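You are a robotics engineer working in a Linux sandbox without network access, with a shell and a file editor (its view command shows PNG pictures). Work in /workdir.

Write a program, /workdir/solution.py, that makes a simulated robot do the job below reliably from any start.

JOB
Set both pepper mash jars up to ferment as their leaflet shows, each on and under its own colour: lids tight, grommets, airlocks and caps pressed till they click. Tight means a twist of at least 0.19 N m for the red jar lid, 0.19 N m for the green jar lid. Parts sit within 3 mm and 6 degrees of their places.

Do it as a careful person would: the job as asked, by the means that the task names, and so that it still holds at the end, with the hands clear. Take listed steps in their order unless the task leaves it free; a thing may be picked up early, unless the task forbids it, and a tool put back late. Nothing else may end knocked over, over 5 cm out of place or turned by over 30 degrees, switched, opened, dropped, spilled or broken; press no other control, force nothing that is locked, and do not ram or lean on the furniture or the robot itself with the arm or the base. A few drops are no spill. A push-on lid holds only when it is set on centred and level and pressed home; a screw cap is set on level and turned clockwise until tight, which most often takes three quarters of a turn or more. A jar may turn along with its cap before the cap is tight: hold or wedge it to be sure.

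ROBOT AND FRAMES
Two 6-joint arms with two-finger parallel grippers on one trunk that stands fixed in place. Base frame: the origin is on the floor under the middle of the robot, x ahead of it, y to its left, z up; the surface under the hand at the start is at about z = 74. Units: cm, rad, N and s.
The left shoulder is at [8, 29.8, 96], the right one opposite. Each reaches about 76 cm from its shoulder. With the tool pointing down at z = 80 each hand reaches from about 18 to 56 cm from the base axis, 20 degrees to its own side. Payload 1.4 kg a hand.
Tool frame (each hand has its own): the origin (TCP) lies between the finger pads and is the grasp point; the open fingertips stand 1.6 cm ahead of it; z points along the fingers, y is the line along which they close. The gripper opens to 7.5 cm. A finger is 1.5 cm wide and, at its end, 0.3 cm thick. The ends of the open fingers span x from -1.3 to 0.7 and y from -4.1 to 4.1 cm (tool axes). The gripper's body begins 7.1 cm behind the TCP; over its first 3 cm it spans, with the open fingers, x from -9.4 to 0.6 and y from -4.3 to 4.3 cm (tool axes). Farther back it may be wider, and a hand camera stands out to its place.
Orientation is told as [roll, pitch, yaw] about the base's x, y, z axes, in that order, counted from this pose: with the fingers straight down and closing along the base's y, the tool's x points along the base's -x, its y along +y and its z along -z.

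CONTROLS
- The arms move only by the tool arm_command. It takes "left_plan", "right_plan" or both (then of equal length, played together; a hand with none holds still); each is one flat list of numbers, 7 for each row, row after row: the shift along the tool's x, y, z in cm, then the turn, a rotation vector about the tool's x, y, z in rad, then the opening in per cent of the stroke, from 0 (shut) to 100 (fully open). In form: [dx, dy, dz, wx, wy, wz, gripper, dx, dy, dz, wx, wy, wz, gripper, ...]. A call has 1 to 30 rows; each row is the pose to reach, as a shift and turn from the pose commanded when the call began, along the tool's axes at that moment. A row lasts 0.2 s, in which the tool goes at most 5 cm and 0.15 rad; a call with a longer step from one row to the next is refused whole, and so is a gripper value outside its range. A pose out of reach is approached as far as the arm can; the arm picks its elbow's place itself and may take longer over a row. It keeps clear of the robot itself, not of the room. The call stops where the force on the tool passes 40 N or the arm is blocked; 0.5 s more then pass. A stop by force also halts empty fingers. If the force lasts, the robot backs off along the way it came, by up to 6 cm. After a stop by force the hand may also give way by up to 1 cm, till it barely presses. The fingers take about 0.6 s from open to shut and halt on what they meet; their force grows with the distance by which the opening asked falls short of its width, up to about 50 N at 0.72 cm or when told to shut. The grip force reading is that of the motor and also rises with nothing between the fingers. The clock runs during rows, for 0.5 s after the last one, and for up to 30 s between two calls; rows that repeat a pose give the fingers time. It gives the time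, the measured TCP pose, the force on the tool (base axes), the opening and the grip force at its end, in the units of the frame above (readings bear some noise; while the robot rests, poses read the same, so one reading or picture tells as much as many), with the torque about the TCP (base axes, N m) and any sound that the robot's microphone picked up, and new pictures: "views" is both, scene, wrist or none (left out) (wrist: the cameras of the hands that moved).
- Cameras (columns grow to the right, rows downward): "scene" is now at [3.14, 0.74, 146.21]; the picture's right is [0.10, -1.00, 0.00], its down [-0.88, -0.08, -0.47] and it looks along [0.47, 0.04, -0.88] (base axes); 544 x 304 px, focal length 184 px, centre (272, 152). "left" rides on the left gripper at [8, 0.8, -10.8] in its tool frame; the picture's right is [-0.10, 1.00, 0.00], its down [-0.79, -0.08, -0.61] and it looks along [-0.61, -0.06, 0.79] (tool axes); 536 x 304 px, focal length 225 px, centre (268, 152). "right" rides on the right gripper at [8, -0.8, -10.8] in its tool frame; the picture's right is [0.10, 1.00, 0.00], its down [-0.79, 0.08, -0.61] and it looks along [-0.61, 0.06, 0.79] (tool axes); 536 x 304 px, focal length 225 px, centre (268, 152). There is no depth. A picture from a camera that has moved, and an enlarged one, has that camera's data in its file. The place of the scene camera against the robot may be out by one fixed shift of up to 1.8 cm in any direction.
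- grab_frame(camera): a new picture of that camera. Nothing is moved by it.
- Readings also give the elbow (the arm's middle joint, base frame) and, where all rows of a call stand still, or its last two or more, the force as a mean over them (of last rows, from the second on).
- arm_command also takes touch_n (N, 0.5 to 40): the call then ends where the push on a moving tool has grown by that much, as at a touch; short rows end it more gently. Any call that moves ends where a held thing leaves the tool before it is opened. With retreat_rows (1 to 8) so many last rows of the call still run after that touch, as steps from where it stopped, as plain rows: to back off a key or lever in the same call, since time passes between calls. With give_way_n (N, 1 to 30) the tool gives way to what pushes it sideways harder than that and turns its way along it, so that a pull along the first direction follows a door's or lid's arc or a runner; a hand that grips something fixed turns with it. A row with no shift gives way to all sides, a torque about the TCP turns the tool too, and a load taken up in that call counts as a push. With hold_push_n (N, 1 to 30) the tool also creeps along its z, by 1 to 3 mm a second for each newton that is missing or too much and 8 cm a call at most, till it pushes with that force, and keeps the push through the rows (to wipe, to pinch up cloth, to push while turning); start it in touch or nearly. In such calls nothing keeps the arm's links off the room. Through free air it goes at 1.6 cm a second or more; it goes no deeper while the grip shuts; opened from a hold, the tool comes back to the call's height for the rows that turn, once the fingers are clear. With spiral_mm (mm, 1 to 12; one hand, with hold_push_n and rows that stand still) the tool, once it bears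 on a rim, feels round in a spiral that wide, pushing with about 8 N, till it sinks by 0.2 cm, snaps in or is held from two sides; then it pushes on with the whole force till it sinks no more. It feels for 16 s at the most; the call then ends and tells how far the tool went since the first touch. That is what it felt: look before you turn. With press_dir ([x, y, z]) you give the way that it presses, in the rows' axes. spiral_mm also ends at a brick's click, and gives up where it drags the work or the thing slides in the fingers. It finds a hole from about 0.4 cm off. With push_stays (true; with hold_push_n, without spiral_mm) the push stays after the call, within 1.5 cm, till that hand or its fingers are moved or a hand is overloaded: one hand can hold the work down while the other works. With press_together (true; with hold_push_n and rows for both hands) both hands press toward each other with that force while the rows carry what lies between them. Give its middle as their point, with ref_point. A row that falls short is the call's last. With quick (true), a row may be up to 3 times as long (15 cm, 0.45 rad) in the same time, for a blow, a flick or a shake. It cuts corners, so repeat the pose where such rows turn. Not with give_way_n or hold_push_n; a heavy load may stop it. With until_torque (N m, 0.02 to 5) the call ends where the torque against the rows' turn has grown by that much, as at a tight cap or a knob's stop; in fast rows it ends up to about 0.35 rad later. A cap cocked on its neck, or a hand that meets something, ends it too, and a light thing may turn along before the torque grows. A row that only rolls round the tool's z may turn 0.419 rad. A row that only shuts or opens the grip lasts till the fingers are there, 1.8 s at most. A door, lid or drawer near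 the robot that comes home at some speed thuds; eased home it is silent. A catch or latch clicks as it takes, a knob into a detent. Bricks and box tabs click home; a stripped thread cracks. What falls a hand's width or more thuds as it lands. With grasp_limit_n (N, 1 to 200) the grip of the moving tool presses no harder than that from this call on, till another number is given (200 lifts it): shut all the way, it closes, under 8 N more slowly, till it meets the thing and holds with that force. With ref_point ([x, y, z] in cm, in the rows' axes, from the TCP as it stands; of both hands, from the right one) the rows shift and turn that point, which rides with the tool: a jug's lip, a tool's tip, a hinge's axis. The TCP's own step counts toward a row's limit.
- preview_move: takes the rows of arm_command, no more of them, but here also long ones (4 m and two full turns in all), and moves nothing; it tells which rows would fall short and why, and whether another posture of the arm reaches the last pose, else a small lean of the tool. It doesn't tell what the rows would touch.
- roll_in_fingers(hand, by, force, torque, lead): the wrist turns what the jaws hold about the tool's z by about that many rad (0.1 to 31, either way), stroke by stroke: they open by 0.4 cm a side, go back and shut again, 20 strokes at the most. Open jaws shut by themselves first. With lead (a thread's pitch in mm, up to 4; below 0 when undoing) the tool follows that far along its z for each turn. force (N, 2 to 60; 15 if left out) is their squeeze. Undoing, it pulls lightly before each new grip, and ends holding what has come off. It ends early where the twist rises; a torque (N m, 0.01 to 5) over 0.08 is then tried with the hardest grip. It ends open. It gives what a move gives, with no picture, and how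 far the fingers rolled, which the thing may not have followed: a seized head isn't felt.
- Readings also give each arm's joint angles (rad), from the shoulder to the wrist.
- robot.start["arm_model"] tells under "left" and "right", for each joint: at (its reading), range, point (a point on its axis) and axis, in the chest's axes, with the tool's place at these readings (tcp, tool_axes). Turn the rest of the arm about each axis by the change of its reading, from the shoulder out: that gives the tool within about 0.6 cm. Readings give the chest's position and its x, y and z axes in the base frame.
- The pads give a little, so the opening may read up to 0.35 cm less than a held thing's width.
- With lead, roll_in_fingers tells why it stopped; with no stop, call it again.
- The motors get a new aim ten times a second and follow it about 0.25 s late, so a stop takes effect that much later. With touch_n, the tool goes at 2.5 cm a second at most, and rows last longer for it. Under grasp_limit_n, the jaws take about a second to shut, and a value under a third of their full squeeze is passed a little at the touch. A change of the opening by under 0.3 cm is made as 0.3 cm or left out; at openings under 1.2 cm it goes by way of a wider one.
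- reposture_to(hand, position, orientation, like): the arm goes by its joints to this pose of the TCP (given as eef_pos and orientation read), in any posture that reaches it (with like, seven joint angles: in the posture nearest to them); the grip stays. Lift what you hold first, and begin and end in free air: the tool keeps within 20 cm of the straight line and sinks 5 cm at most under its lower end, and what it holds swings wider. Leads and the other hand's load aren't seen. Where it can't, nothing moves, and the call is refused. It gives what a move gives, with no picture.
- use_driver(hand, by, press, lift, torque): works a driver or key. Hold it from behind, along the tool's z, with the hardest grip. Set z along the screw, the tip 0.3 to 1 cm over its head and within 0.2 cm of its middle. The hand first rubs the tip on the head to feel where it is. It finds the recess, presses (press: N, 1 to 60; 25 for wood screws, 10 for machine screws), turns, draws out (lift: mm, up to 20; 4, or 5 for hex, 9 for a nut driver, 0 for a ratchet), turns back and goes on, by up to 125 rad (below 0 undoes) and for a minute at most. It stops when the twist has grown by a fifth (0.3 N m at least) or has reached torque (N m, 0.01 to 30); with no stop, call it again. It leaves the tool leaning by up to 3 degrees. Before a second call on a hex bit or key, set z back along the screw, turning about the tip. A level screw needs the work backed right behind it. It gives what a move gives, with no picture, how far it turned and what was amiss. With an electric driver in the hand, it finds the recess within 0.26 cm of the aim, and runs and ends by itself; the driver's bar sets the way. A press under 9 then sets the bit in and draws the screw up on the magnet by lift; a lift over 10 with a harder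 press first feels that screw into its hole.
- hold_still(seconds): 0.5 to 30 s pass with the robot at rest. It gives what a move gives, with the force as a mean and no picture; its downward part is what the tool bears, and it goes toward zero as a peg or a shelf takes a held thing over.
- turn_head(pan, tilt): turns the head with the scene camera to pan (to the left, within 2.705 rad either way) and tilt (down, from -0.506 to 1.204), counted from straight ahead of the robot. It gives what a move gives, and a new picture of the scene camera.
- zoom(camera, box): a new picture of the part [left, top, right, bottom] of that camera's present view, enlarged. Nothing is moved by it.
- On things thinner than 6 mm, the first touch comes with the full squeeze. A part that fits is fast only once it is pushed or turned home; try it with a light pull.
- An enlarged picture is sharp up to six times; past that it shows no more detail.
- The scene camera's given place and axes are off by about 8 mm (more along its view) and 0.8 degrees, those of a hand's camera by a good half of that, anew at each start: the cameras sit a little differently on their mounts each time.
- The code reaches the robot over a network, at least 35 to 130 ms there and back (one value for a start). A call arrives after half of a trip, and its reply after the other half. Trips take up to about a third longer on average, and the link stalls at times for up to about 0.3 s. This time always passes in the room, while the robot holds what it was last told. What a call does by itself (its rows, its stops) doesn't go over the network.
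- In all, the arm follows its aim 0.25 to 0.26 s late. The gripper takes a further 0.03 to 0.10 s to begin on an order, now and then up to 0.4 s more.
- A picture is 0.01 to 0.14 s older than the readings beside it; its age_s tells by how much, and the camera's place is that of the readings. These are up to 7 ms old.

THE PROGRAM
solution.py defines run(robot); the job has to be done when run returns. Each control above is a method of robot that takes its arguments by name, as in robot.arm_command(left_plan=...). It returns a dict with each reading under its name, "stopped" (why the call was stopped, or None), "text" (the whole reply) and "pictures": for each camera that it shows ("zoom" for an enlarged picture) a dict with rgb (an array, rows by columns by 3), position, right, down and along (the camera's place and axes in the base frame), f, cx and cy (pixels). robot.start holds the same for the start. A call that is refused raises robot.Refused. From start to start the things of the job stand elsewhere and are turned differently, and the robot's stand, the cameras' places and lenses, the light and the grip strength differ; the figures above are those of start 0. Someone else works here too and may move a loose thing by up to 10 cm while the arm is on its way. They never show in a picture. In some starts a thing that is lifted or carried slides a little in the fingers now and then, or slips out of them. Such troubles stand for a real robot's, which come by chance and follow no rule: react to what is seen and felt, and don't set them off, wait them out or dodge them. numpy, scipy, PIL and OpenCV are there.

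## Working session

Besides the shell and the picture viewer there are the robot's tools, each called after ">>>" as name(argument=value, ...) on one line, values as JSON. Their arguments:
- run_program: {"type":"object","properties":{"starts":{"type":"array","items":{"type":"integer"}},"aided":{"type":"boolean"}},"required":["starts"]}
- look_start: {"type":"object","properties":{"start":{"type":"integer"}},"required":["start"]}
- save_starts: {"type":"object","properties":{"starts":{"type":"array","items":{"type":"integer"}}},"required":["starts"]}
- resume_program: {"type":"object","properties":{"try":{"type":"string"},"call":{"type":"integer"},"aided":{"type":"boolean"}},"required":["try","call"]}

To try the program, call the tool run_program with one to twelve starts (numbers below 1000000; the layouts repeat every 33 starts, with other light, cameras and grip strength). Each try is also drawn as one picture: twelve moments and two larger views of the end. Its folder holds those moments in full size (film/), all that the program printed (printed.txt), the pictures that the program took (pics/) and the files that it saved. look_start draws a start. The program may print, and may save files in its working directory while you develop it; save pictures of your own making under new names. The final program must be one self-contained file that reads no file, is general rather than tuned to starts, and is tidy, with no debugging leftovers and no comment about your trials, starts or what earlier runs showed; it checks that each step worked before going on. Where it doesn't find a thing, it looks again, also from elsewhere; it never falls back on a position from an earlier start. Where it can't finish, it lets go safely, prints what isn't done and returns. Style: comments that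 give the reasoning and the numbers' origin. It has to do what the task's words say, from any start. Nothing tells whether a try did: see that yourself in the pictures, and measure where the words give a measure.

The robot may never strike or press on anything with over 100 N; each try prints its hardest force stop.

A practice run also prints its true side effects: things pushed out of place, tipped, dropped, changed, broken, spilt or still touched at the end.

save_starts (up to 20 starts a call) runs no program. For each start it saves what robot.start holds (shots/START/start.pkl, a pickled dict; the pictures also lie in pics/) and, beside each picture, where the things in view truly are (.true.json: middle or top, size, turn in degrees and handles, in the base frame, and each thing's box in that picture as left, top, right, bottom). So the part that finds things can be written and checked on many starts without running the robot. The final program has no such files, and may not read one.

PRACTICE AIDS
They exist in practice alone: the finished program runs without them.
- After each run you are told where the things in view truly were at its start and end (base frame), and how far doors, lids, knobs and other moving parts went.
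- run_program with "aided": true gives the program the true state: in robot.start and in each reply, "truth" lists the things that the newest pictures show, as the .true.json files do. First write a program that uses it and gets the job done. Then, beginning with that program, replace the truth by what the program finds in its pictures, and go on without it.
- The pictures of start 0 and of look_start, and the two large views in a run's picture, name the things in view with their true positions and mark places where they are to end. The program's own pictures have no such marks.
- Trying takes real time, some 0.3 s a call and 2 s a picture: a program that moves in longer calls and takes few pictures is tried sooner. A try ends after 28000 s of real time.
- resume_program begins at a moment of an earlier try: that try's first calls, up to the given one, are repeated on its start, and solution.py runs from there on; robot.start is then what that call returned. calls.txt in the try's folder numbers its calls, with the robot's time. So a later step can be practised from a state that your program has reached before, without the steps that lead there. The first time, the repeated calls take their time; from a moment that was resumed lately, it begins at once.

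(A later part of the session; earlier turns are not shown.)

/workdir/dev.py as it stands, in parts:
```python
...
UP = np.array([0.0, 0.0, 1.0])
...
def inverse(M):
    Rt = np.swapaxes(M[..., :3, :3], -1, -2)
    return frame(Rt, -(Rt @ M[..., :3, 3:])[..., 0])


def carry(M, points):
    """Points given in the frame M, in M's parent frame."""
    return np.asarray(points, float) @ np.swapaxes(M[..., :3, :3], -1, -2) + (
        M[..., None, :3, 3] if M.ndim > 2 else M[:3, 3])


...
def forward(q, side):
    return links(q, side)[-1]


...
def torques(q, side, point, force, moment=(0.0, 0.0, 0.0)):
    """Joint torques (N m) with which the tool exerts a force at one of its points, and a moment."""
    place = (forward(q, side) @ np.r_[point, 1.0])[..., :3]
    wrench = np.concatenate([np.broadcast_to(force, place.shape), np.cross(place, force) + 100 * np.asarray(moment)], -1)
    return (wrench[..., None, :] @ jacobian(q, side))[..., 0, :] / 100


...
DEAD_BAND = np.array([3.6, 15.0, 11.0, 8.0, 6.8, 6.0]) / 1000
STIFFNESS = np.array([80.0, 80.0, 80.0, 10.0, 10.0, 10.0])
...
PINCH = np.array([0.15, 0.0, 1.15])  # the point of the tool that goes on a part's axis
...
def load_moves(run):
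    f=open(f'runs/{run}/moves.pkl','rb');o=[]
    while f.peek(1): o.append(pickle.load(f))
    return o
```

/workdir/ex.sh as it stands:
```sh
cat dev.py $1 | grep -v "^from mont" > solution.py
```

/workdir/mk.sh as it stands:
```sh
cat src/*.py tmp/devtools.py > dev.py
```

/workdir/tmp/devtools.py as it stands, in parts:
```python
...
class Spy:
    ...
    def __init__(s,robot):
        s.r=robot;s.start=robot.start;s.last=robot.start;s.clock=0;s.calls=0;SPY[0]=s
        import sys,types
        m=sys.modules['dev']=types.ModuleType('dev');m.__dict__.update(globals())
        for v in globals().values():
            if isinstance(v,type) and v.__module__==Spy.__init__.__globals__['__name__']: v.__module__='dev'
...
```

>>> run_program(starts=[4,7,8], aided=true)

```text
start 4: the program crashed; ended at 0 s after 0 calls; force stops 0; side effects: none; picture: runs/014_start4/film.png
truly, at the start (base frame, cm): jar stand middle [53.9, 3.6, 75.6], turned -91.0 degrees; red mash jar middle [58.1, 24.0, 78.6], turned -89.0 degrees; glass weight middle [32.5, 24.5, 75.1], turned -92.0 degrees; white airlock bell middle [40.3, 8.4, 75.5], turned -103.0 degrees; green mash jar middle [46.6, -14.6, 78.6], turned -70.0 degrees; glass weight middle [30.2, -12.6, 75.1], turned -148.0 degrees; white airlock bell middle [37.1, -11.7, 75.5], turned 173.0 degrees; red jar lid middle [46.3, 23.6, 74.9], turned -33.0 degrees; red grommet middle [44.1, 2.6, 74.8], turned 3.0 degrees; red airlock middle [45.8, 34.7, 75.7], turned 129.0 degrees; red airlock cap middle [28.4, 38.1, 74.8], turned -49.0 degrees; green jar lid middle [39.9, -5.0, 74.9], turned 89.0 degrees; green grommet middle [35.3, 1.8, 74.8], turned -1.0 degrees; green airlock middle [28.8, -20.3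, 75.7], turned 127.0 degrees; green airlock cap middle [28.9, 5.7, 74.8], turned 93.0 degrees; airlock rack middle [54.0, 33.5, 75.2], turned -90.0 degrees
truly, at the end (base frame, cm): jar stand middle [53.9, 3.6, 75.6], turned -91.0 degrees; red mash jar middle [58.1, 24.0, 78.6], turned -89.0 degrees; glass weight middle [32.5, 24.5, 75.1], turned -92.0 degrees; white airlock bell middle [40.3, 8.4, 75.5], turned -103.0 degrees; green mash jar middle [46.6, -14.6, 78.6], turned -70.0 degrees; glass weight middle [30.2, -12.6, 75.1], turned -148.0 degrees; white airlock bell middle [37.1, -11.7, 75.5], turned 173.0 degrees; red jar lid middle [46.3, 23.6, 74.9], turned -33.0 degrees; red grommet middle [44.1, 2.6, 74.8], turned 3.0 degrees; red airlock middle [45.8, 34.7, 75.7], turned 129.0 degrees; red airlock cap middle [28.4, 38.1, 74.8], turned -49.0 degrees; green jar lid middle [39.9, -5.0, 74.9], turned 89.0 degrees; green grommet middle [35.3, 1.8, 74.8], turned -1.0 degrees; green airlock middle [28.8, -20.3, 75.7], turned 127.0 degrees; green airlock cap middle [28.9, 5.7, 74.8], turned 93.0 degrees; airlock rack middle [54.0, 33.5, 75.2], turned -90.0 degrees
Traceback (most recent call last):
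  File "solution.py", line 1461, in run
    robot=Spy(robot);b=Bench(robot);log('known',len(b.known),b.extent)
                       ~~~~~^^^^^^^
  File "solution.py", line 999, in __init__
    fit([hand.view(robot.start["pictures"][hand.name])], hand.fingers, [])
    ~~~^^^^^^^^^^^^^^^^^^^^^^^^^^^^^^^^^^^^^^^^^^^^^^^^^^^^^^^^^^^^^^^^^^^
  File "solution.py", line 1437, in fit
    with gzip.open('ov/%03d.pkl'%NV[0],'wb',1) as f: pickle.dump((views,things,scenery,getattr(SPY[0],'now',[])),f)
                                                     ~~~~~~~~~~~^^^^^^^^^^^^^^^^^^^^^^^^^^^^^^^^^^^^^^^^^^^^^^^^^^^
AttributeError: Can't get local object 'Spy.__getattr__.<locals>.g'

start 7: the program crashed; ended at 0 s after 0 calls; force stops 0; side effects: none; picture: runs/014_start7/film.png
truly, at the start (base frame, cm): jar stand middle [49.6, 11.2, 75.6], turned -92.0 degrees; red mash jar middle [37.4, 41.8, 78.6], turned -160.0 degrees; glass weight middle [46.5, 29.8, 75.1], turned 62.0 degrees; white airlock bell middle [51.5, 45.2, 75.5], turned 78.0 degrees; green mash jar middle [51.1, -7.6, 78.6], turned 167.0 degrees; glass weight middle [31.8, -18.8, 75.1], turned -76.0 degrees; white airlock bell middle [48.0, -18.4, 75.5], turned -104.0 degrees; red jar lid middle [37.7, 7.7, 74.9], turned 180.0 degrees; red grommet middle [61.4, 31.5, 74.8], turned 104.0 degrees; red airlock middle [61.2, 23.3, 75.7], turned 96.0 degrees; red airlock cap middle [37.2, 15.1, 74.8], turned -58.0 degrees; green jar lid middle [32.0, -8.0, 74.9], turned -72.0 degrees; green grommet middle [29.9, 11.0, 74.8], turned 167.0 degrees; green airlock middle [38.7, -2.5, 75.7], turned 90.0 degrees; green airlock cap middle [40.4, -12.5, 74.8], turned -73.0 degrees; airlock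 rack middle [54.0, 38.5, 75.2], turned -90.0 degrees
truly, at the end (base frame, cm): jar stand middle [49.6, 11.2, 75.6], turned -92.0 degrees; red mash jar middle [37.4, 41.8, 78.6], turned -160.0 degrees; glass weight middle [46.5, 29.8, 75.1], turned 62.0 degrees; white airlock bell middle [51.5, 45.2, 75.5], turned 78.0 degrees; green mash jar middle [51.1, -7.6, 78.6], turned 167.0 degrees; glass weight middle [31.8, -18.8, 75.1], turned -76.0 degrees; white airlock bell middle [48.0, -18.4, 75.5], turned -104.0 degrees; red jar lid middle [37.7, 7.7, 74.9], turned 180.0 degrees; red grommet middle [61.4, 31.5, 74.8], turned 104.0 degrees; red airlock middle [61.2, 23.3, 75.7], turned 96.0 degrees; red airlock cap middle [37.2, 15.1, 74.8], turned -58.0 degrees; green jar lid middle [32.0, -8.0, 74.9], turned -72.0 degrees; green grommet middle [29.9, 11.0, 74.8], turned 167.0 degrees; green airlock middle [38.7, -2.5, 75.7], turned 90.0 degrees; green airlock cap middle [40.4, -12.5, 74.8], turned -73.0 degrees; airlock rack middle [54.0, 38.5, 75.2], turned -90.0 degrees
Traceback (most recent call last):
  File "solution.py", line 1461, in run
    robot=Spy(robot);b=Bench(robot);log('known',len(b.known),b.extent)
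                       ~~~~~^^^^^^^
  File "solution.py", line 999, in __init__
    fit([hand.view(robot.start["pictures"][hand.name])], hand.fingers, [])
    ~~~^^^^^^^^^^^^^^^^^^^^^^^^^^^^^^^^^^^^^^^^^^^^^^^^^^^^^^^^^^^^^^^^^^^
  File "solution.py", line 1437, in fit
    with gzip.open('ov/%03d.pkl'%NV[0],'wb',1) as f: pickle.dump((views,things,scenery,getattr(SPY[0],'now',[])),f)
                                                     ~~~~~~~~~~~^^^^^^^^^^^^^^^^^^^^^^^^^^^^^^^^^^^^^^^^^^^^^^^^^^^
AttributeError: Can't get local object 'Spy.__getattr__.<locals>.g'

start 8: the program crashed; ended at 0 s after 0 calls; force stops 0; side effects: none; picture: runs/014_start8/film.png
truly, at the start (base frame, cm): jar stand middle [50.1, 7.0, 75.6], turned -49.0 degrees; red mash jar middle [49.9, 25.0, 78.6], turned 153.0 degrees; glass weight middle [31.8, 20.1, 75.1], turned -95.0 degrees; white airlock bell middle [40.7, 38.7, 75.5], turned 18.0 degrees; green mash jar middle [53.4, -14.9, 78.6], turned 34.0 degrees; glass weight middle [31.3, 3.0, 75.1], turned -101.0 degrees; white airlock bell middle [44.6, -19.2, 75.5], turned 152.0 degrees; red jar lid middle [39.4, 26.5, 74.9], turned 23.0 degrees; red grommet middle [69.9, 31.0, 74.8], turned 67.0 degrees; red airlock middle [58.6, 29.7, 75.7], turned -97.0 degrees; red airlock cap middle [35.1, 35.2, 74.8], turned -92.0 degrees; green jar lid middle [38.7, -10.9, 74.9], turned 79.0 degrees; green grommet middle [28.7, -5.0, 74.8], turned 117.0 degrees; green airlock middle [62.9, -28.4, 75.7], turned 109.0 degrees; green airlock cap middle [38.8, -22.1, 74.8], turned -178.0 degrees; airlock rack middle [53.9, 33.5, 75.2], turned -91.0 degrees
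truly, at the end (base frame, cm): jar stand middle [50.1, 7.0, 75.6], turned -49.0 degrees; red mash jar middle [49.9, 25.0, 78.6], turned 153.0 degrees; glass weight middle [31.8, 20.1, 75.1], turned -95.0 degrees; white airlock bell middle [40.7, 38.7, 75.5], turned 18.0 degrees; green mash jar middle [53.4, -14.9, 78.6], turned 34.0 degrees; glass weight middle [31.3, 3.0, 75.1], turned -101.0 degrees; white airlock bell middle [44.6, -19.2, 75.5], turned 152.0 degrees; red jar lid middle [39.4, 26.5, 74.9], turned 23.0 degrees; red grommet middle [69.9, 31.0, 74.8], turned 67.0 degrees; red airlock middle [58.6, 29.7, 75.7], turned -97.0 degrees; red airlock cap middle [35.1, 35.2, 74.8], turned -92.0 degrees; green jar lid middle [38.7, -10.9, 74.9], turned 79.0 degrees; green grommet middle [28.7, -5.0, 74.8], turned 117.0 degrees; green airlock middle [62.9, -28.4, 75.7], turned 109.0 degrees; green airlock cap middle [38.8, -22.1, 74.8], turned -178.0 degrees; airlock rack middle [53.9, 33.5, 75.2], turned -91.0 degrees
Traceback (most recent call last):
  File "solution.py", line 1461, in run
    robot=Spy(robot);b=Bench(robot);log('known',len(b.known),b.extent)
                       ~~~~~^^^^^^^
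  File "solution.py", line 999, in __init__
    fit([hand.view(robot.start["pictures"][hand.name])], hand.fingers, [])
    ~~~^^^^^^^^^^^^^^^^^^^^^^^^^^^^^^^^^^^^^^^^^^^^^^^^^^^^^^^^^^^^^^^^^^^
  File "solution.py", line 1437, in fit
    with gzip.open('ov/%03d.pkl'%NV[0],'wb',1) as f: pickle.dump((views,things,scenery,getattr(SPY[0],'now',[])),f)
                                                     ~~~~~~~~~~~^^^^^^^^^^^^^^^^^^^^^^^^^^^^^^^^^^^^^^^^^^^^^^^^^^^
AttributeError: Can't get local object 'Spy.__getattr__.<locals>.g'
```

```bash
cd /workdir && sed -i "s/s.clock=0;s.calls=0;SPY\[0\]=s/s.clock=0;s.calls=0;s.now=[];SPY[0]=s/" tmp/devtools.py && sh mk.sh && sh ex.sh tmp/e3.py && grep -n "s.now=\[\]" solution.py | head -2
```

```text
1407:        s.r=robot;s.start=robot.start;s.last=robot.start;s.clock=0;s.calls=0;s.now=[];SPY[0]=s
```

>>> run_program(starts=[4,7], aided=true)

```text
start 4: the program ran to its end; ended at 87 s after 68 calls; force stops 0; side effects: none; picture: runs/015_start4/film.png
truly, at the start (base frame, cm): jar stand middle [53.9, 3.6, 75.6], turned -91.0 degrees; red mash jar middle [58.1, 24.0, 78.6], turned -89.0 degrees; glass weight middle [32.5, 24.5, 75.1], turned -92.0 degrees; white airlock bell middle [40.3, 8.4, 75.5], turned -103.0 degrees; green mash jar middle [46.6, -14.6, 78.6], turned -70.0 degrees; glass weight middle [30.2, -12.6, 75.1], turned -148.0 degrees; white airlock bell middle [37.1, -11.7, 75.5], turned 173.0 degrees; red jar lid middle [46.3, 23.6, 74.9], turned -33.0 degrees; red grommet middle [44.1, 2.6, 74.8], turned 3.0 degrees; red airlock middle [45.8, 34.7, 75.7], turned 129.0 degrees; red airlock cap middle [28.4, 38.1, 74.8], turned -49.0 degrees; green jar lid middle [39.9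, -5.0, 74.9], turned 89.0 degrees; green grommet middle [35.3, 1.8, 74.8], turned -1.0 degrees; green airlock middle [28.8, -20.3, 75.7], turned 127.0 degrees; green airlock cap middle [28.9, 5.7, 74.8], turned 93.0 degrees; airlock rack middle [54.0, 33.5, 75.2], turned -90.0 degrees
truly, at the end (base frame, cm): jar stand middle [53.9, 3.6, 75.6], turned -91.0 degrees; red mash jar middle [64.0, 32.0, 78.6], turned -67.0 degrees; glass weight middle [32.5, 24.5, 75.1], turned -92.0 degrees; white airlock bell middle [40.3, 8.4, 75.5], turned -103.0 degrees; green mash jar middle [44.3, -17.4, 78.6], turned -97.0 degrees; glass weight middle [30.2, -12.6, 75.1], turned -148.0 degrees; white airlock bell middle [37.1, -11.7, 75.5], turned 173.0 degrees; red jar lid middle [46.3, 23.6, 74.9], turned -33.0 degrees; red grommet middle [44.1, 2.6, 74.8], turned 3.0 degrees; red airlock middle [45.8, 34.7, 75.7], turned 129.0 degrees; red airlock cap middle [28.4, 38.1, 74.8], turned -49.0 degrees; green jar lid middle [39.9, -5.0, 74.9], turned 89.0 degrees; green grommet middle [35.3, 1.8, 74.8], turned -1.0 degrees; green airlock middle [28.8, -20.3, 75.7], turned 127.0 degrees; green airlock cap middle [28.9, 5.7, 74.8], turned 93.0 degrees; airlock rack middle [54.0, -23.5, 75.2], turned -90.0 degrees

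start 7: the program crashed; ended at 110 s after 81 calls; force stops 1, the hardest at 40 N; side effects: mash jar green is still touched; picture: runs/015_start7/film.png
truly, at the start (base frame, cm): jar stand middle [49.6, 11.2, 75.6], turned -92.0 degrees; red mash jar middle [37.4, 41.8, 78.6], turned -160.0 degrees; glass weight middle [46.5, 29.8, 75.1], turned 62.0 degrees; white airlock bell middle [51.5, 45.2, 75.5], turned 78.0 degrees; green mash jar middle [51.1, -7.6, 78.6], turned 167.0 degrees; glass weight middle [31.8, -18.8, 75.1], turned -76.0 degrees; white airlock bell middle [48.0, -18.4, 75.5], turned -104.0 degrees; red jar lid middle [37.7, 7.7, 74.9], turned 180.0 degrees; red grommet middle [61.4, 31.5, 74.8], turned 104.0 degrees; red airlock middle [61.2, 23.3, 75.7], turned 96.0 degrees; red airlock cap middle [37.2, 15.1, 74.8], turned -58.0 degrees; green jar lid middle [32.0, -8.0, 74.9], turned -72.0 degrees; green grommet middle [29.9, 11.0, 74.8], turned 167.0 degrees; green airlock middle [38.7, -2.5, 75.7], turned 90.0 degrees; green airlock cap middle [40.4, -12.5, 74.8], turned -73.0 degrees; airlock rack middle [54.0, 38.5, 75.2], turned -90.0 degrees
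truly, at the end (base frame, cm): jar stand middle [49.6, 11.2, 75.6], turned -92.0 degrees; red mash jar middle [36.6, 25.4, 78.6], turned 97.0 degrees; glass weight middle [46.5, 29.8, 75.1], turned 62.0 degrees; white airlock bell middle [51.5, 45.2, 75.5], turned 78.0 degrees; green mash jar middle [65.5, -17.2, 78.6], turned 150.0 degrees; glass weight middle [31.8, -18.8, 75.1], turned -76.0 degrees; white airlock bell middle [48.0, -18.4, 75.5], turned -104.0 degrees; red jar lid middle [37.7, 7.7, 74.9], turned 180.0 degrees; red grommet middle [61.4, 31.5, 74.8], turned 104.0 degrees; red airlock middle [61.2, 23.3, 75.7], turned 96.0 degrees; red airlock cap middle [37.2, 15.1, 74.8], turned -58.0 degrees; green jar lid middle [32.0, -8.0, 74.9], turned -72.0 degrees; green grommet middle [29.9, 11.0, 74.8], turned 167.0 degrees; green airlock middle [38.7, -2.5, 75.7], turned 90.0 degrees; green airlock cap middle [40.4, -12.5, 74.8], turned -73.0 degrees; airlock rack middle [54.0, -18.5, 75.2], turned -90.0 degrees
Traceback (most recent call last):
  File "solution.py", line 1489, in run
    hand.glide(T(mouth+1.6),speed=3);put_down(b,hand,part,free_spots(b,part)[np.argmin(np.linalg.norm(free_spots(b,part)[:,:2,3]-(45,15*hand.side),axis=1))]);continue
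                                     ~~~~~~~~^^^^^^^^^^^^^^^^^^^^^^^^^^^^^^^^^^^^^^^^^^^^^^^^^^^^^^^^^^^^^^^^^^^^^^^^^^^^^^^^^^^^^^^^^^^^^^^^^^^^^^^^^^^^^^^^
  File "solution.py", line 1363, in put_down
    let_go(bench, hand, bench.table, np.zeros(6))
    ~~~~~~^^^^^^^^^^^^^^^^^^^^^^^^^^^^^^^^^^^^^^^
  File "solution.py", line 1349, in let_go
    hand.grip(hand.gap + 1.3)
    ~~~~~~~~~^^^^^^^^^^^^^^^^
  File "solution.py", line 945, in grip
    self.send(solve(self.aim, self.side)[0][None], **({"grasp_limit_n": force} if force else {}))
    ~~~~~~~~~^^^^^^^^^^^^^^^^^^^^^^^^^^^^^^^^^^^^^^^^^^^^^^^^^^^^^^^^^^^^^^^^^^^^^^^^^^^^^^^^^^^^
  File "solution.py", line 1450, in send
    try: return _send(s,aims,**o)
                ~~~~~^^^^^^^^^^^^
  File "solution.py", line 882, in send
    raise Overload(reply["stopped"])
dev.Overload: stopped in row 1 (right hand): the force on the tool passed its limit at 40 N (the readings are from after the stop); the commanded pose is now the measured one
```

```bash
cd /workdir && cat runs/015_start4/log.txt runs/015_start7/log.txt; cat > tmp/mv.py <<'E'
import sys
from dev import *
for run in sys.argv[1:]:
    for m in load_moves(run):
        a=m['aims'][-1]
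        print('%5.1f #%d %s %-7s n%2d'%(m['t'],m['n'],'RL'[m['side']>0],m['held'],len(m['aims'])),'daim',np.round((a-m['a0'])*1000).astype(int),'aim-read',np.round((a-m['read'])*1000).astype(int),'F',np.round(m['F']).astype(int),'z %.1f'%forward(m['read'],m['side'])[2,3],m['who'][-2])
E
./py tmp/mv.py 015_start7
```

```text
known 18 (array([ 27.25, -29.25]), array([91. , 44.5]))
red jar left (np.float64(0.9982597940108418), np.float64(25.0), np.float64(0.9987557056341412), np.float64(0.9991759937287504)) False
  #8 gap 4.77 inhand [-0.02  0.03 -0.12 -0.63 -0.59  0.54]
  hover #9 t37 est d [-0.23  0.11] z 4.34 tilt 1.3 | true d [-0.17  0.12] z 4.20 tilt 2/0 met 0.59 0.89 F [2.6, -1.0, -1.3]
  near #10 t39 est d [-0.33  0.24] z 3.22 tilt 0.9 | true d [-0.37  0.22] z 3.10 tilt 1/0 met 0.58 0.86 F [9.4, -3.3, -0.1]
  settled 0 #11 t44 est d [-0.07  0.09] z 3.37 tilt 0.3 | true d [-0.07  0.12] z 3.30 tilt 1/0 met 0.56 0.90 F [4.6, -0.8, -3.1]
green jar right (np.float64(0.9936553617198666), np.float64(25.0), np.float64(0.9995647168201498), np.float64(0.9991475086523747)) False
  #15 gap 4.7 inhand [ 0.21  0.03  0.07 -0.1  -0.3  -0.13]
  hover #16 t74 est d [-0.18 -0.1 ] z 4.27 tilt 0.7 | true d [-0.17 -0.2 ] z 4.20 tilt 2/0 met 0.59 0.86 F [-10.7, -5.6, -4.6]
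  near #17 t76 est d [-0.24 -0.04] z 3.11 tilt 0.6 | true d [-0.17 -0.2 ] z 3.00 tilt 2/0 met 0.55 0.85 F [5.3, 2.4, -2.8]
  settled 1 #18 t78 est d [0.07 0.04] z 3.50 tilt 0.1 | true d [ 0.13 -0.1 ] z 3.50 tilt 1/0 met 0.56 0.90 F [-10.4, -6.7, -5.4]
known 18 (array([ 24.75, -26.5 ]), array([87.75, 47.  ]))
red jar left (np.float64(0.9182460874882786), np.float64(35.0), np.float64(0.9449923802648511), np.float64(0.999946146359155)) False
  #8 gap 4.77 inhand [ 0.11  0.01 -0.02 -0.21 -0.4   0.29]
  hover #9 t41 est d [-0.42  0.35] z 4.06 tilt 1.9 | true d [-0.47  0.53] z 4.00 tilt 2/0 met 0.52 0.88 F [1.0, 0.0, -1.6]
  near #10 t43 est d [-0.38  0.12] z 3.18 tilt 1.0 | true d [-0.47  0.23] z 3.10 tilt 1/0 met 0.49 0.86 F [2.4, 0.2, 1.3]
  settled 0 #11 t48 est d [-0.24  0.11] z 3.28 tilt 0.7 | true d [-0.27  0.23] z 3.20 tilt 1/0 met 0.49 0.86 F [-1.7, 0.0, -3.8]
green jar left (np.float64(0.9973218878822233), np.float64(29.999999999999996), np.float64(0.9997605689525689), np.float64(0.9992528501511752)) False
the green jar is not where it was
green jar right (np.float64(0.9961430922058838), np.float64(29.999999999999996), np.float64(0.9999954474066403), np.float64(0.9987735070507107)) False
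  #18 gap 4.77 inhand [ 0.06 -0.   -0.05 -0.08 -0.22 -0.03]
  hover #19 t87 est d [-0.33 -0.29] z 4.23 tilt 1.1 | true d [-0.37 -0.39] z 4.20 tilt 2/0 met 0.64 0.81 F [-4.9, -4.0, -2.5]
  near #20 t89 est d [-0.22 -0.18] z 3.08 tilt 0.6 | true d [-0.27 -0.29] z 3.10 tilt 1/0 met 0.64 0.81 F [0.8, 1.4, 0.4]
  settled 0 #21 t94 est d [-0.11 -0.06] z 3.36 tilt 0.3 | true d [-0.07 -0.09] z 3.30 tilt 1/0 met 0.63 0.84 F [-4.2, -3.0, -3.3]
   [110] STOP stopped in row 1 (right hand): the force on the tool passed its limit at 40 N (the readings are from after the stop); the commanded pose is now the measured one
  2.5 #1 L None    n 8 daim [-242 -788  -21  127  -71 -220] aim-read [-10  -8  -7   4 -13 -13] F [ 1 -2 -2] z 113.2 glide
  5.5 #2 R None    n12 daim [-1058  -917   306   -58  -173  -998] aim-read [-15  -3  -8   3 -20 -11] F [-1  3 -4] z 113.3 glide
  7.6 #2 L None    n 2 daim [  0  30  22 -16   0   0] aim-read [-13   6   7  -6 -16 -12] F [ 0 -1  3] z 112.8 glide
  8.6 #2 R None    n 2 daim [ 0 30 22  7  0  0] aim-read [ -6   9   8   7 -12  -4] F [0 2 4] z 112.8 glide
 20.4 #4 R None    n 2 daim [  0 -30 -22 -14   0  11] aim-read [ -3  -2 -15  -6  -5   3] F [ 1  2 -3] z 113.2 glide
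 22.7 #4 L None    n 8 daim [ 422  534  235 -276   58   90] aim-read [  4  12 -14  -3  -4  -4] F [-2  2 -1] z 95.8 travel
 28.4 #5 L None    n14 daim [-397  242   66 -192  591 1481] aim-read [ -3   8 -10   7  10   4] F [-7  0 -1] z 88.5 travel
 30.0 #6 L None    n 4 daim [-122   76  135 -312  -22 -178] aim-read [ -7   5  13 -13  -8 -12] F [0 0 2] z 83.9 travel
 31.4 #7 L None    n 3 daim [ -9  24  18 -50   1 -16] aim-read [-2  9  7 -7 -5 -5] F [ 0 -1  1] z 82.8 glide
 32.3 #7 L None    n 2 daim [ 11 -30 -21   7   8  10] aim-read [  4 -15  -8  -3   3   3] F [ 0  1 -2] z 83.1 settle
 33.7 #7 L None    n 1 daim [0 0 0 0 0 0] aim-read [  3 -11 -10   1   4   5] F [2 0 0] z 83.2 pick_up
 35.0 #7 L jar     n 4 daim [ -3 -64 -55 101   9  -5] aim-read [  1 -24 -23   3  12   1] F [ 0  0 -5] z 85.5 glide
 41.3 #8 L jar     n26 daim [  441   205  -273  -344  -724 -1435] aim-read [  1  -4  -3 -40 -11  -8] F [ 1  0 -2] z 87.4 travel
 43.0 #9 L jar     n 3 daim [ -7   9  41 -56  -8  22] aim-read [ -2  -2   2 -38 -12   2] F [2 0 1] z 86.5 glide
 44.3 #10 L jar     n 2 daim [  4 -29 -24   1   5 -12] aim-read [  2 -29 -20 -38  -3  -8] F [-1  0 -6] z 86.6 settle
 45.5 #10 L jar     n 2 daim [-2  1  3  1 10 -1] aim-read [  1 -29 -15 -37   0  -4] F [ 1  0 -4] z 86.6 settle
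 46.5 #10 L jar     n 2 daim [  0   1   1   1 -13   9] aim-read [ -1 -27 -16 -35 -10   1] F [ 2 -1 -4] z 86.7 settle
 47.5 #10 L jar     n 2 daim [ 1  2  1 -1  4 -9] aim-read [  0 -25 -15 -35  -7  -4] F [ 0  0 -4] z 86.7 settle
 48.4 #10 L jar     n 2 daim [-1  4  1  0 -2 10] aim-read [  0 -22 -13 -34  -5   5] F [-2  0 -4] z 86.7 settle
 50.1 #11 L jar     n 4 daim [  4 -27 -31  58   0   1] aim-read [  2 -34 -23 -23  -5   6] F [-2  0 -6] z 87.6 glide
 53.6 #11 L jar     n14 daim [-160 -442  726 -244  -13  -25] aim-read [ -2   2  -8 -33 -10  -7] F [ 2 -1  0] z 84.8 travel
 55.0 #11 L jar     n 4 daim [   0   66   44 -106   15   -2] aim-read [ -2  13   5 -38   1  -7] F [-2 -2  4] z 83.3 glide
 56.8 #11 L jar     n 1 daim [0 0 0 0 0 0] aim-read [ -4  14   4 -38   1  -7] F [-1  1  0] z 83.3 let_go
 58.1 #11 L None    n 4 daim [  -7 -159  -58  219  -12   -5] aim-read [ -7 -12  -9   7  -8  -7] F [-1 -1 -3] z 86.7 glide
 59.5 #11 R None    n 2 daim [  7  30   0   6  11 -10] aim-read [ 5 11 -9  0  7 -3] F [ 0 -1 -2] z 113.0 glide
 62.6 #11 L None    n12 daim [  611   984 -1443   564   120   167] aim-read [  3  24 -31  19  -7  -5] F [-9  8 -1] z 89.1 travel
 66.5 #12 L None    n15 daim [ -789 -1422   610   637   -54   -61] aim-read [ -9   2 -15  11 -10  -8] F [ 0  0 -5] z 113.3 travel
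 67.4 #12 R None    n 2 daim [  3 -30  20   2   2   9] aim-read [ 6 -8 10  2  9  6] F [ 1 -2  5] z 113.2 glide
 70.6 #14 L None    n 2 daim [-2 32  2  1 12 -1] aim-read [ -7   9 -11   9  -3  -8] F [-2 -3 -5] z 112.9 glide
 73.2 #14 R None    n10 daim [ 888  725   59 -276  194  530] aim-read [  8  10 -14  -5  -6   6] F [-4 -4 -3] z 95.8 travel
 76.1 #15 R None    n10 daim [-282  585 -523 -453  -44 -408] aim-read [ -5  18 -21  -5  -9  -8] F [-7 -1  0] z 89.5 travel
 77.8 #16 R None    n 4 daim [   0  178 -113  -69   -1  -11] aim-read [ -5  16 -14 -10 -13  -9] F [-8 -2  1] z 84.6 travel
 79.2 #17 R None    n 3 daim [  3  21  14 -26  -1   6] aim-read [-2 17 -5 -9 -7 -4] F [-5 -2  0] z 83.6 glide
 80.2 #17 R None    n 2 daim [  0 -15  -2  -4   7  -4] aim-read [-2  1 -4 -8 -1 -8] F [-4 -1 -1] z 83.7 settle
 81.5 #17 R None    n 1 daim [0 0 0 0 0 0] aim-read [-1  0 -3 -8 -1 -6] F [-3 -1  0] z 83.7 pick_up
 82.9 #17 R jar     n 4 daim [  1 -52 -74  80   0   5] aim-read [  0 -43 -28  -8   0   0] F [-1  0 -5] z 85.1 glide
 87.2 #18 R jar     n16 daim [ 349   26 -111  108   25   41] aim-read [  4 -19 -12 -27   2   1] F [-5 -4 -2] z 88.2 travel
 88.7 #19 R jar     n 3 daim [-16  22  45 -47 -20 -14] aim-read [ -5   3 -16 -19 -10  -6] F [1 1 0] z 87.0 glide
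 90.0 #20 R jar     n 2 daim [  2 -36  -8 -10  -1   6] aim-read [ -2 -32 -14 -31  -7   0] F [-8 -6 -4] z 87.4 settle
 91.0 #20 R jar     n 2 daim [ 2 15  1  7  6 -2] aim-read [ -1 -18 -12 -26  -1  -2] F [-8 -6 -4] z 87.3 settle
 92.0 #20 R jar     n 2 daim [ 0 -2 -2 -1  0 -1] aim-read [ -1 -18 -16 -26  -1  -3] F [-5 -4 -4] z 87.4 settle
 92.9 #20 R jar     n 2 daim [ 0  4  3 -2  0 -1] aim-read [ -1 -14 -14 -28  -1  -4] F [-1 -1 -2] z 87.3 settle
 93.9 #20 R jar     n 2 daim [0 1 0 0 0 0] aim-read [  0 -14 -13 -28  -1  -4] F [-4 -3 -3] z 87.3 settle
 95.6 #21 R jar     n 4 daim [  0 -18 -55  67   2  -1] aim-read [  0 -32 -13 -25   1  -4] F [ 1  1 -4] z 88.7 glide
103.7 #21 R jar     n33 daim [-464  496 -705  218   21   31] aim-read [ -3  16 -35 -73   3   5] F [-3 -1  7] z 83.7 travel
108.7 #21 R jar     n22 daim [   5   35 -115  -33  -13  -11] aim-read [  0  42 -35 -61  -8   0] F [-3  0 11] z 83.5 glide
109.7 #21 R jar     n 1 daim [0 0 0 0 0 0] aim-read [  1  44  14 -12  -8   1] F [1 0 2] z 81.8 let_go
```

```bash
cd /workdir && cat > tmp/ld.py <<'E'
from dev import *
A=[];B=[]
for run in ['015_start4','015_start7']:
    for m in load_moves(run):
        if m['held']=='jar' and m['who'][-2] in('travel','glide') and m['t']<100 and m['F'][2]<3:
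            q=m['read'];T=forward(q,m['side']);p=carry(inverse(T),carry(T,PINCH)-UP*4.0)
            tq=torques(q,m['side'],p,UP);a=m['aims'];d=np.sign(a[-1]-a[max(-len(a),-3)])
            A.append(tq/STIFFNESS);B.append(a[-1]-q-DEAD_BAND*d)
A=np.array(A);B=np.array(B)
for j in (1,2,3): print(j,(A[:,j]@B[:,j])/(A[:,j]@A[:,j]),np.round(B[:,j]/A[:,j],1))
E
./py tmp/ld.py
```

```text
1 2.5564218108485957 [ 3.4  3.3  1.5  2.9 -3.8  1.   3.8  2.6  2.7  3.5  4.3  2.6  2.4  3.4  3.1  3.4  3.7  4.1  5.   1.7  2.4]
2 4.6489362271915535 [ 3.6  0.7  4.3  0.9 41.3  1.9  2.5  3.5  2.4  1.1  3.   0.8  4.   3.4  2.1  2.8  5.1  4.1  5.5  6.4  0.4]
3 2.688206965836052 [ 2.9  3.8  2.8  4.3 -5.3  6.   2.6  2.2  2.1  2.9  2.6  3.7  1.8  3.2  3.   3.1  2.4  1.8  2.3  1.3  3.7]
```

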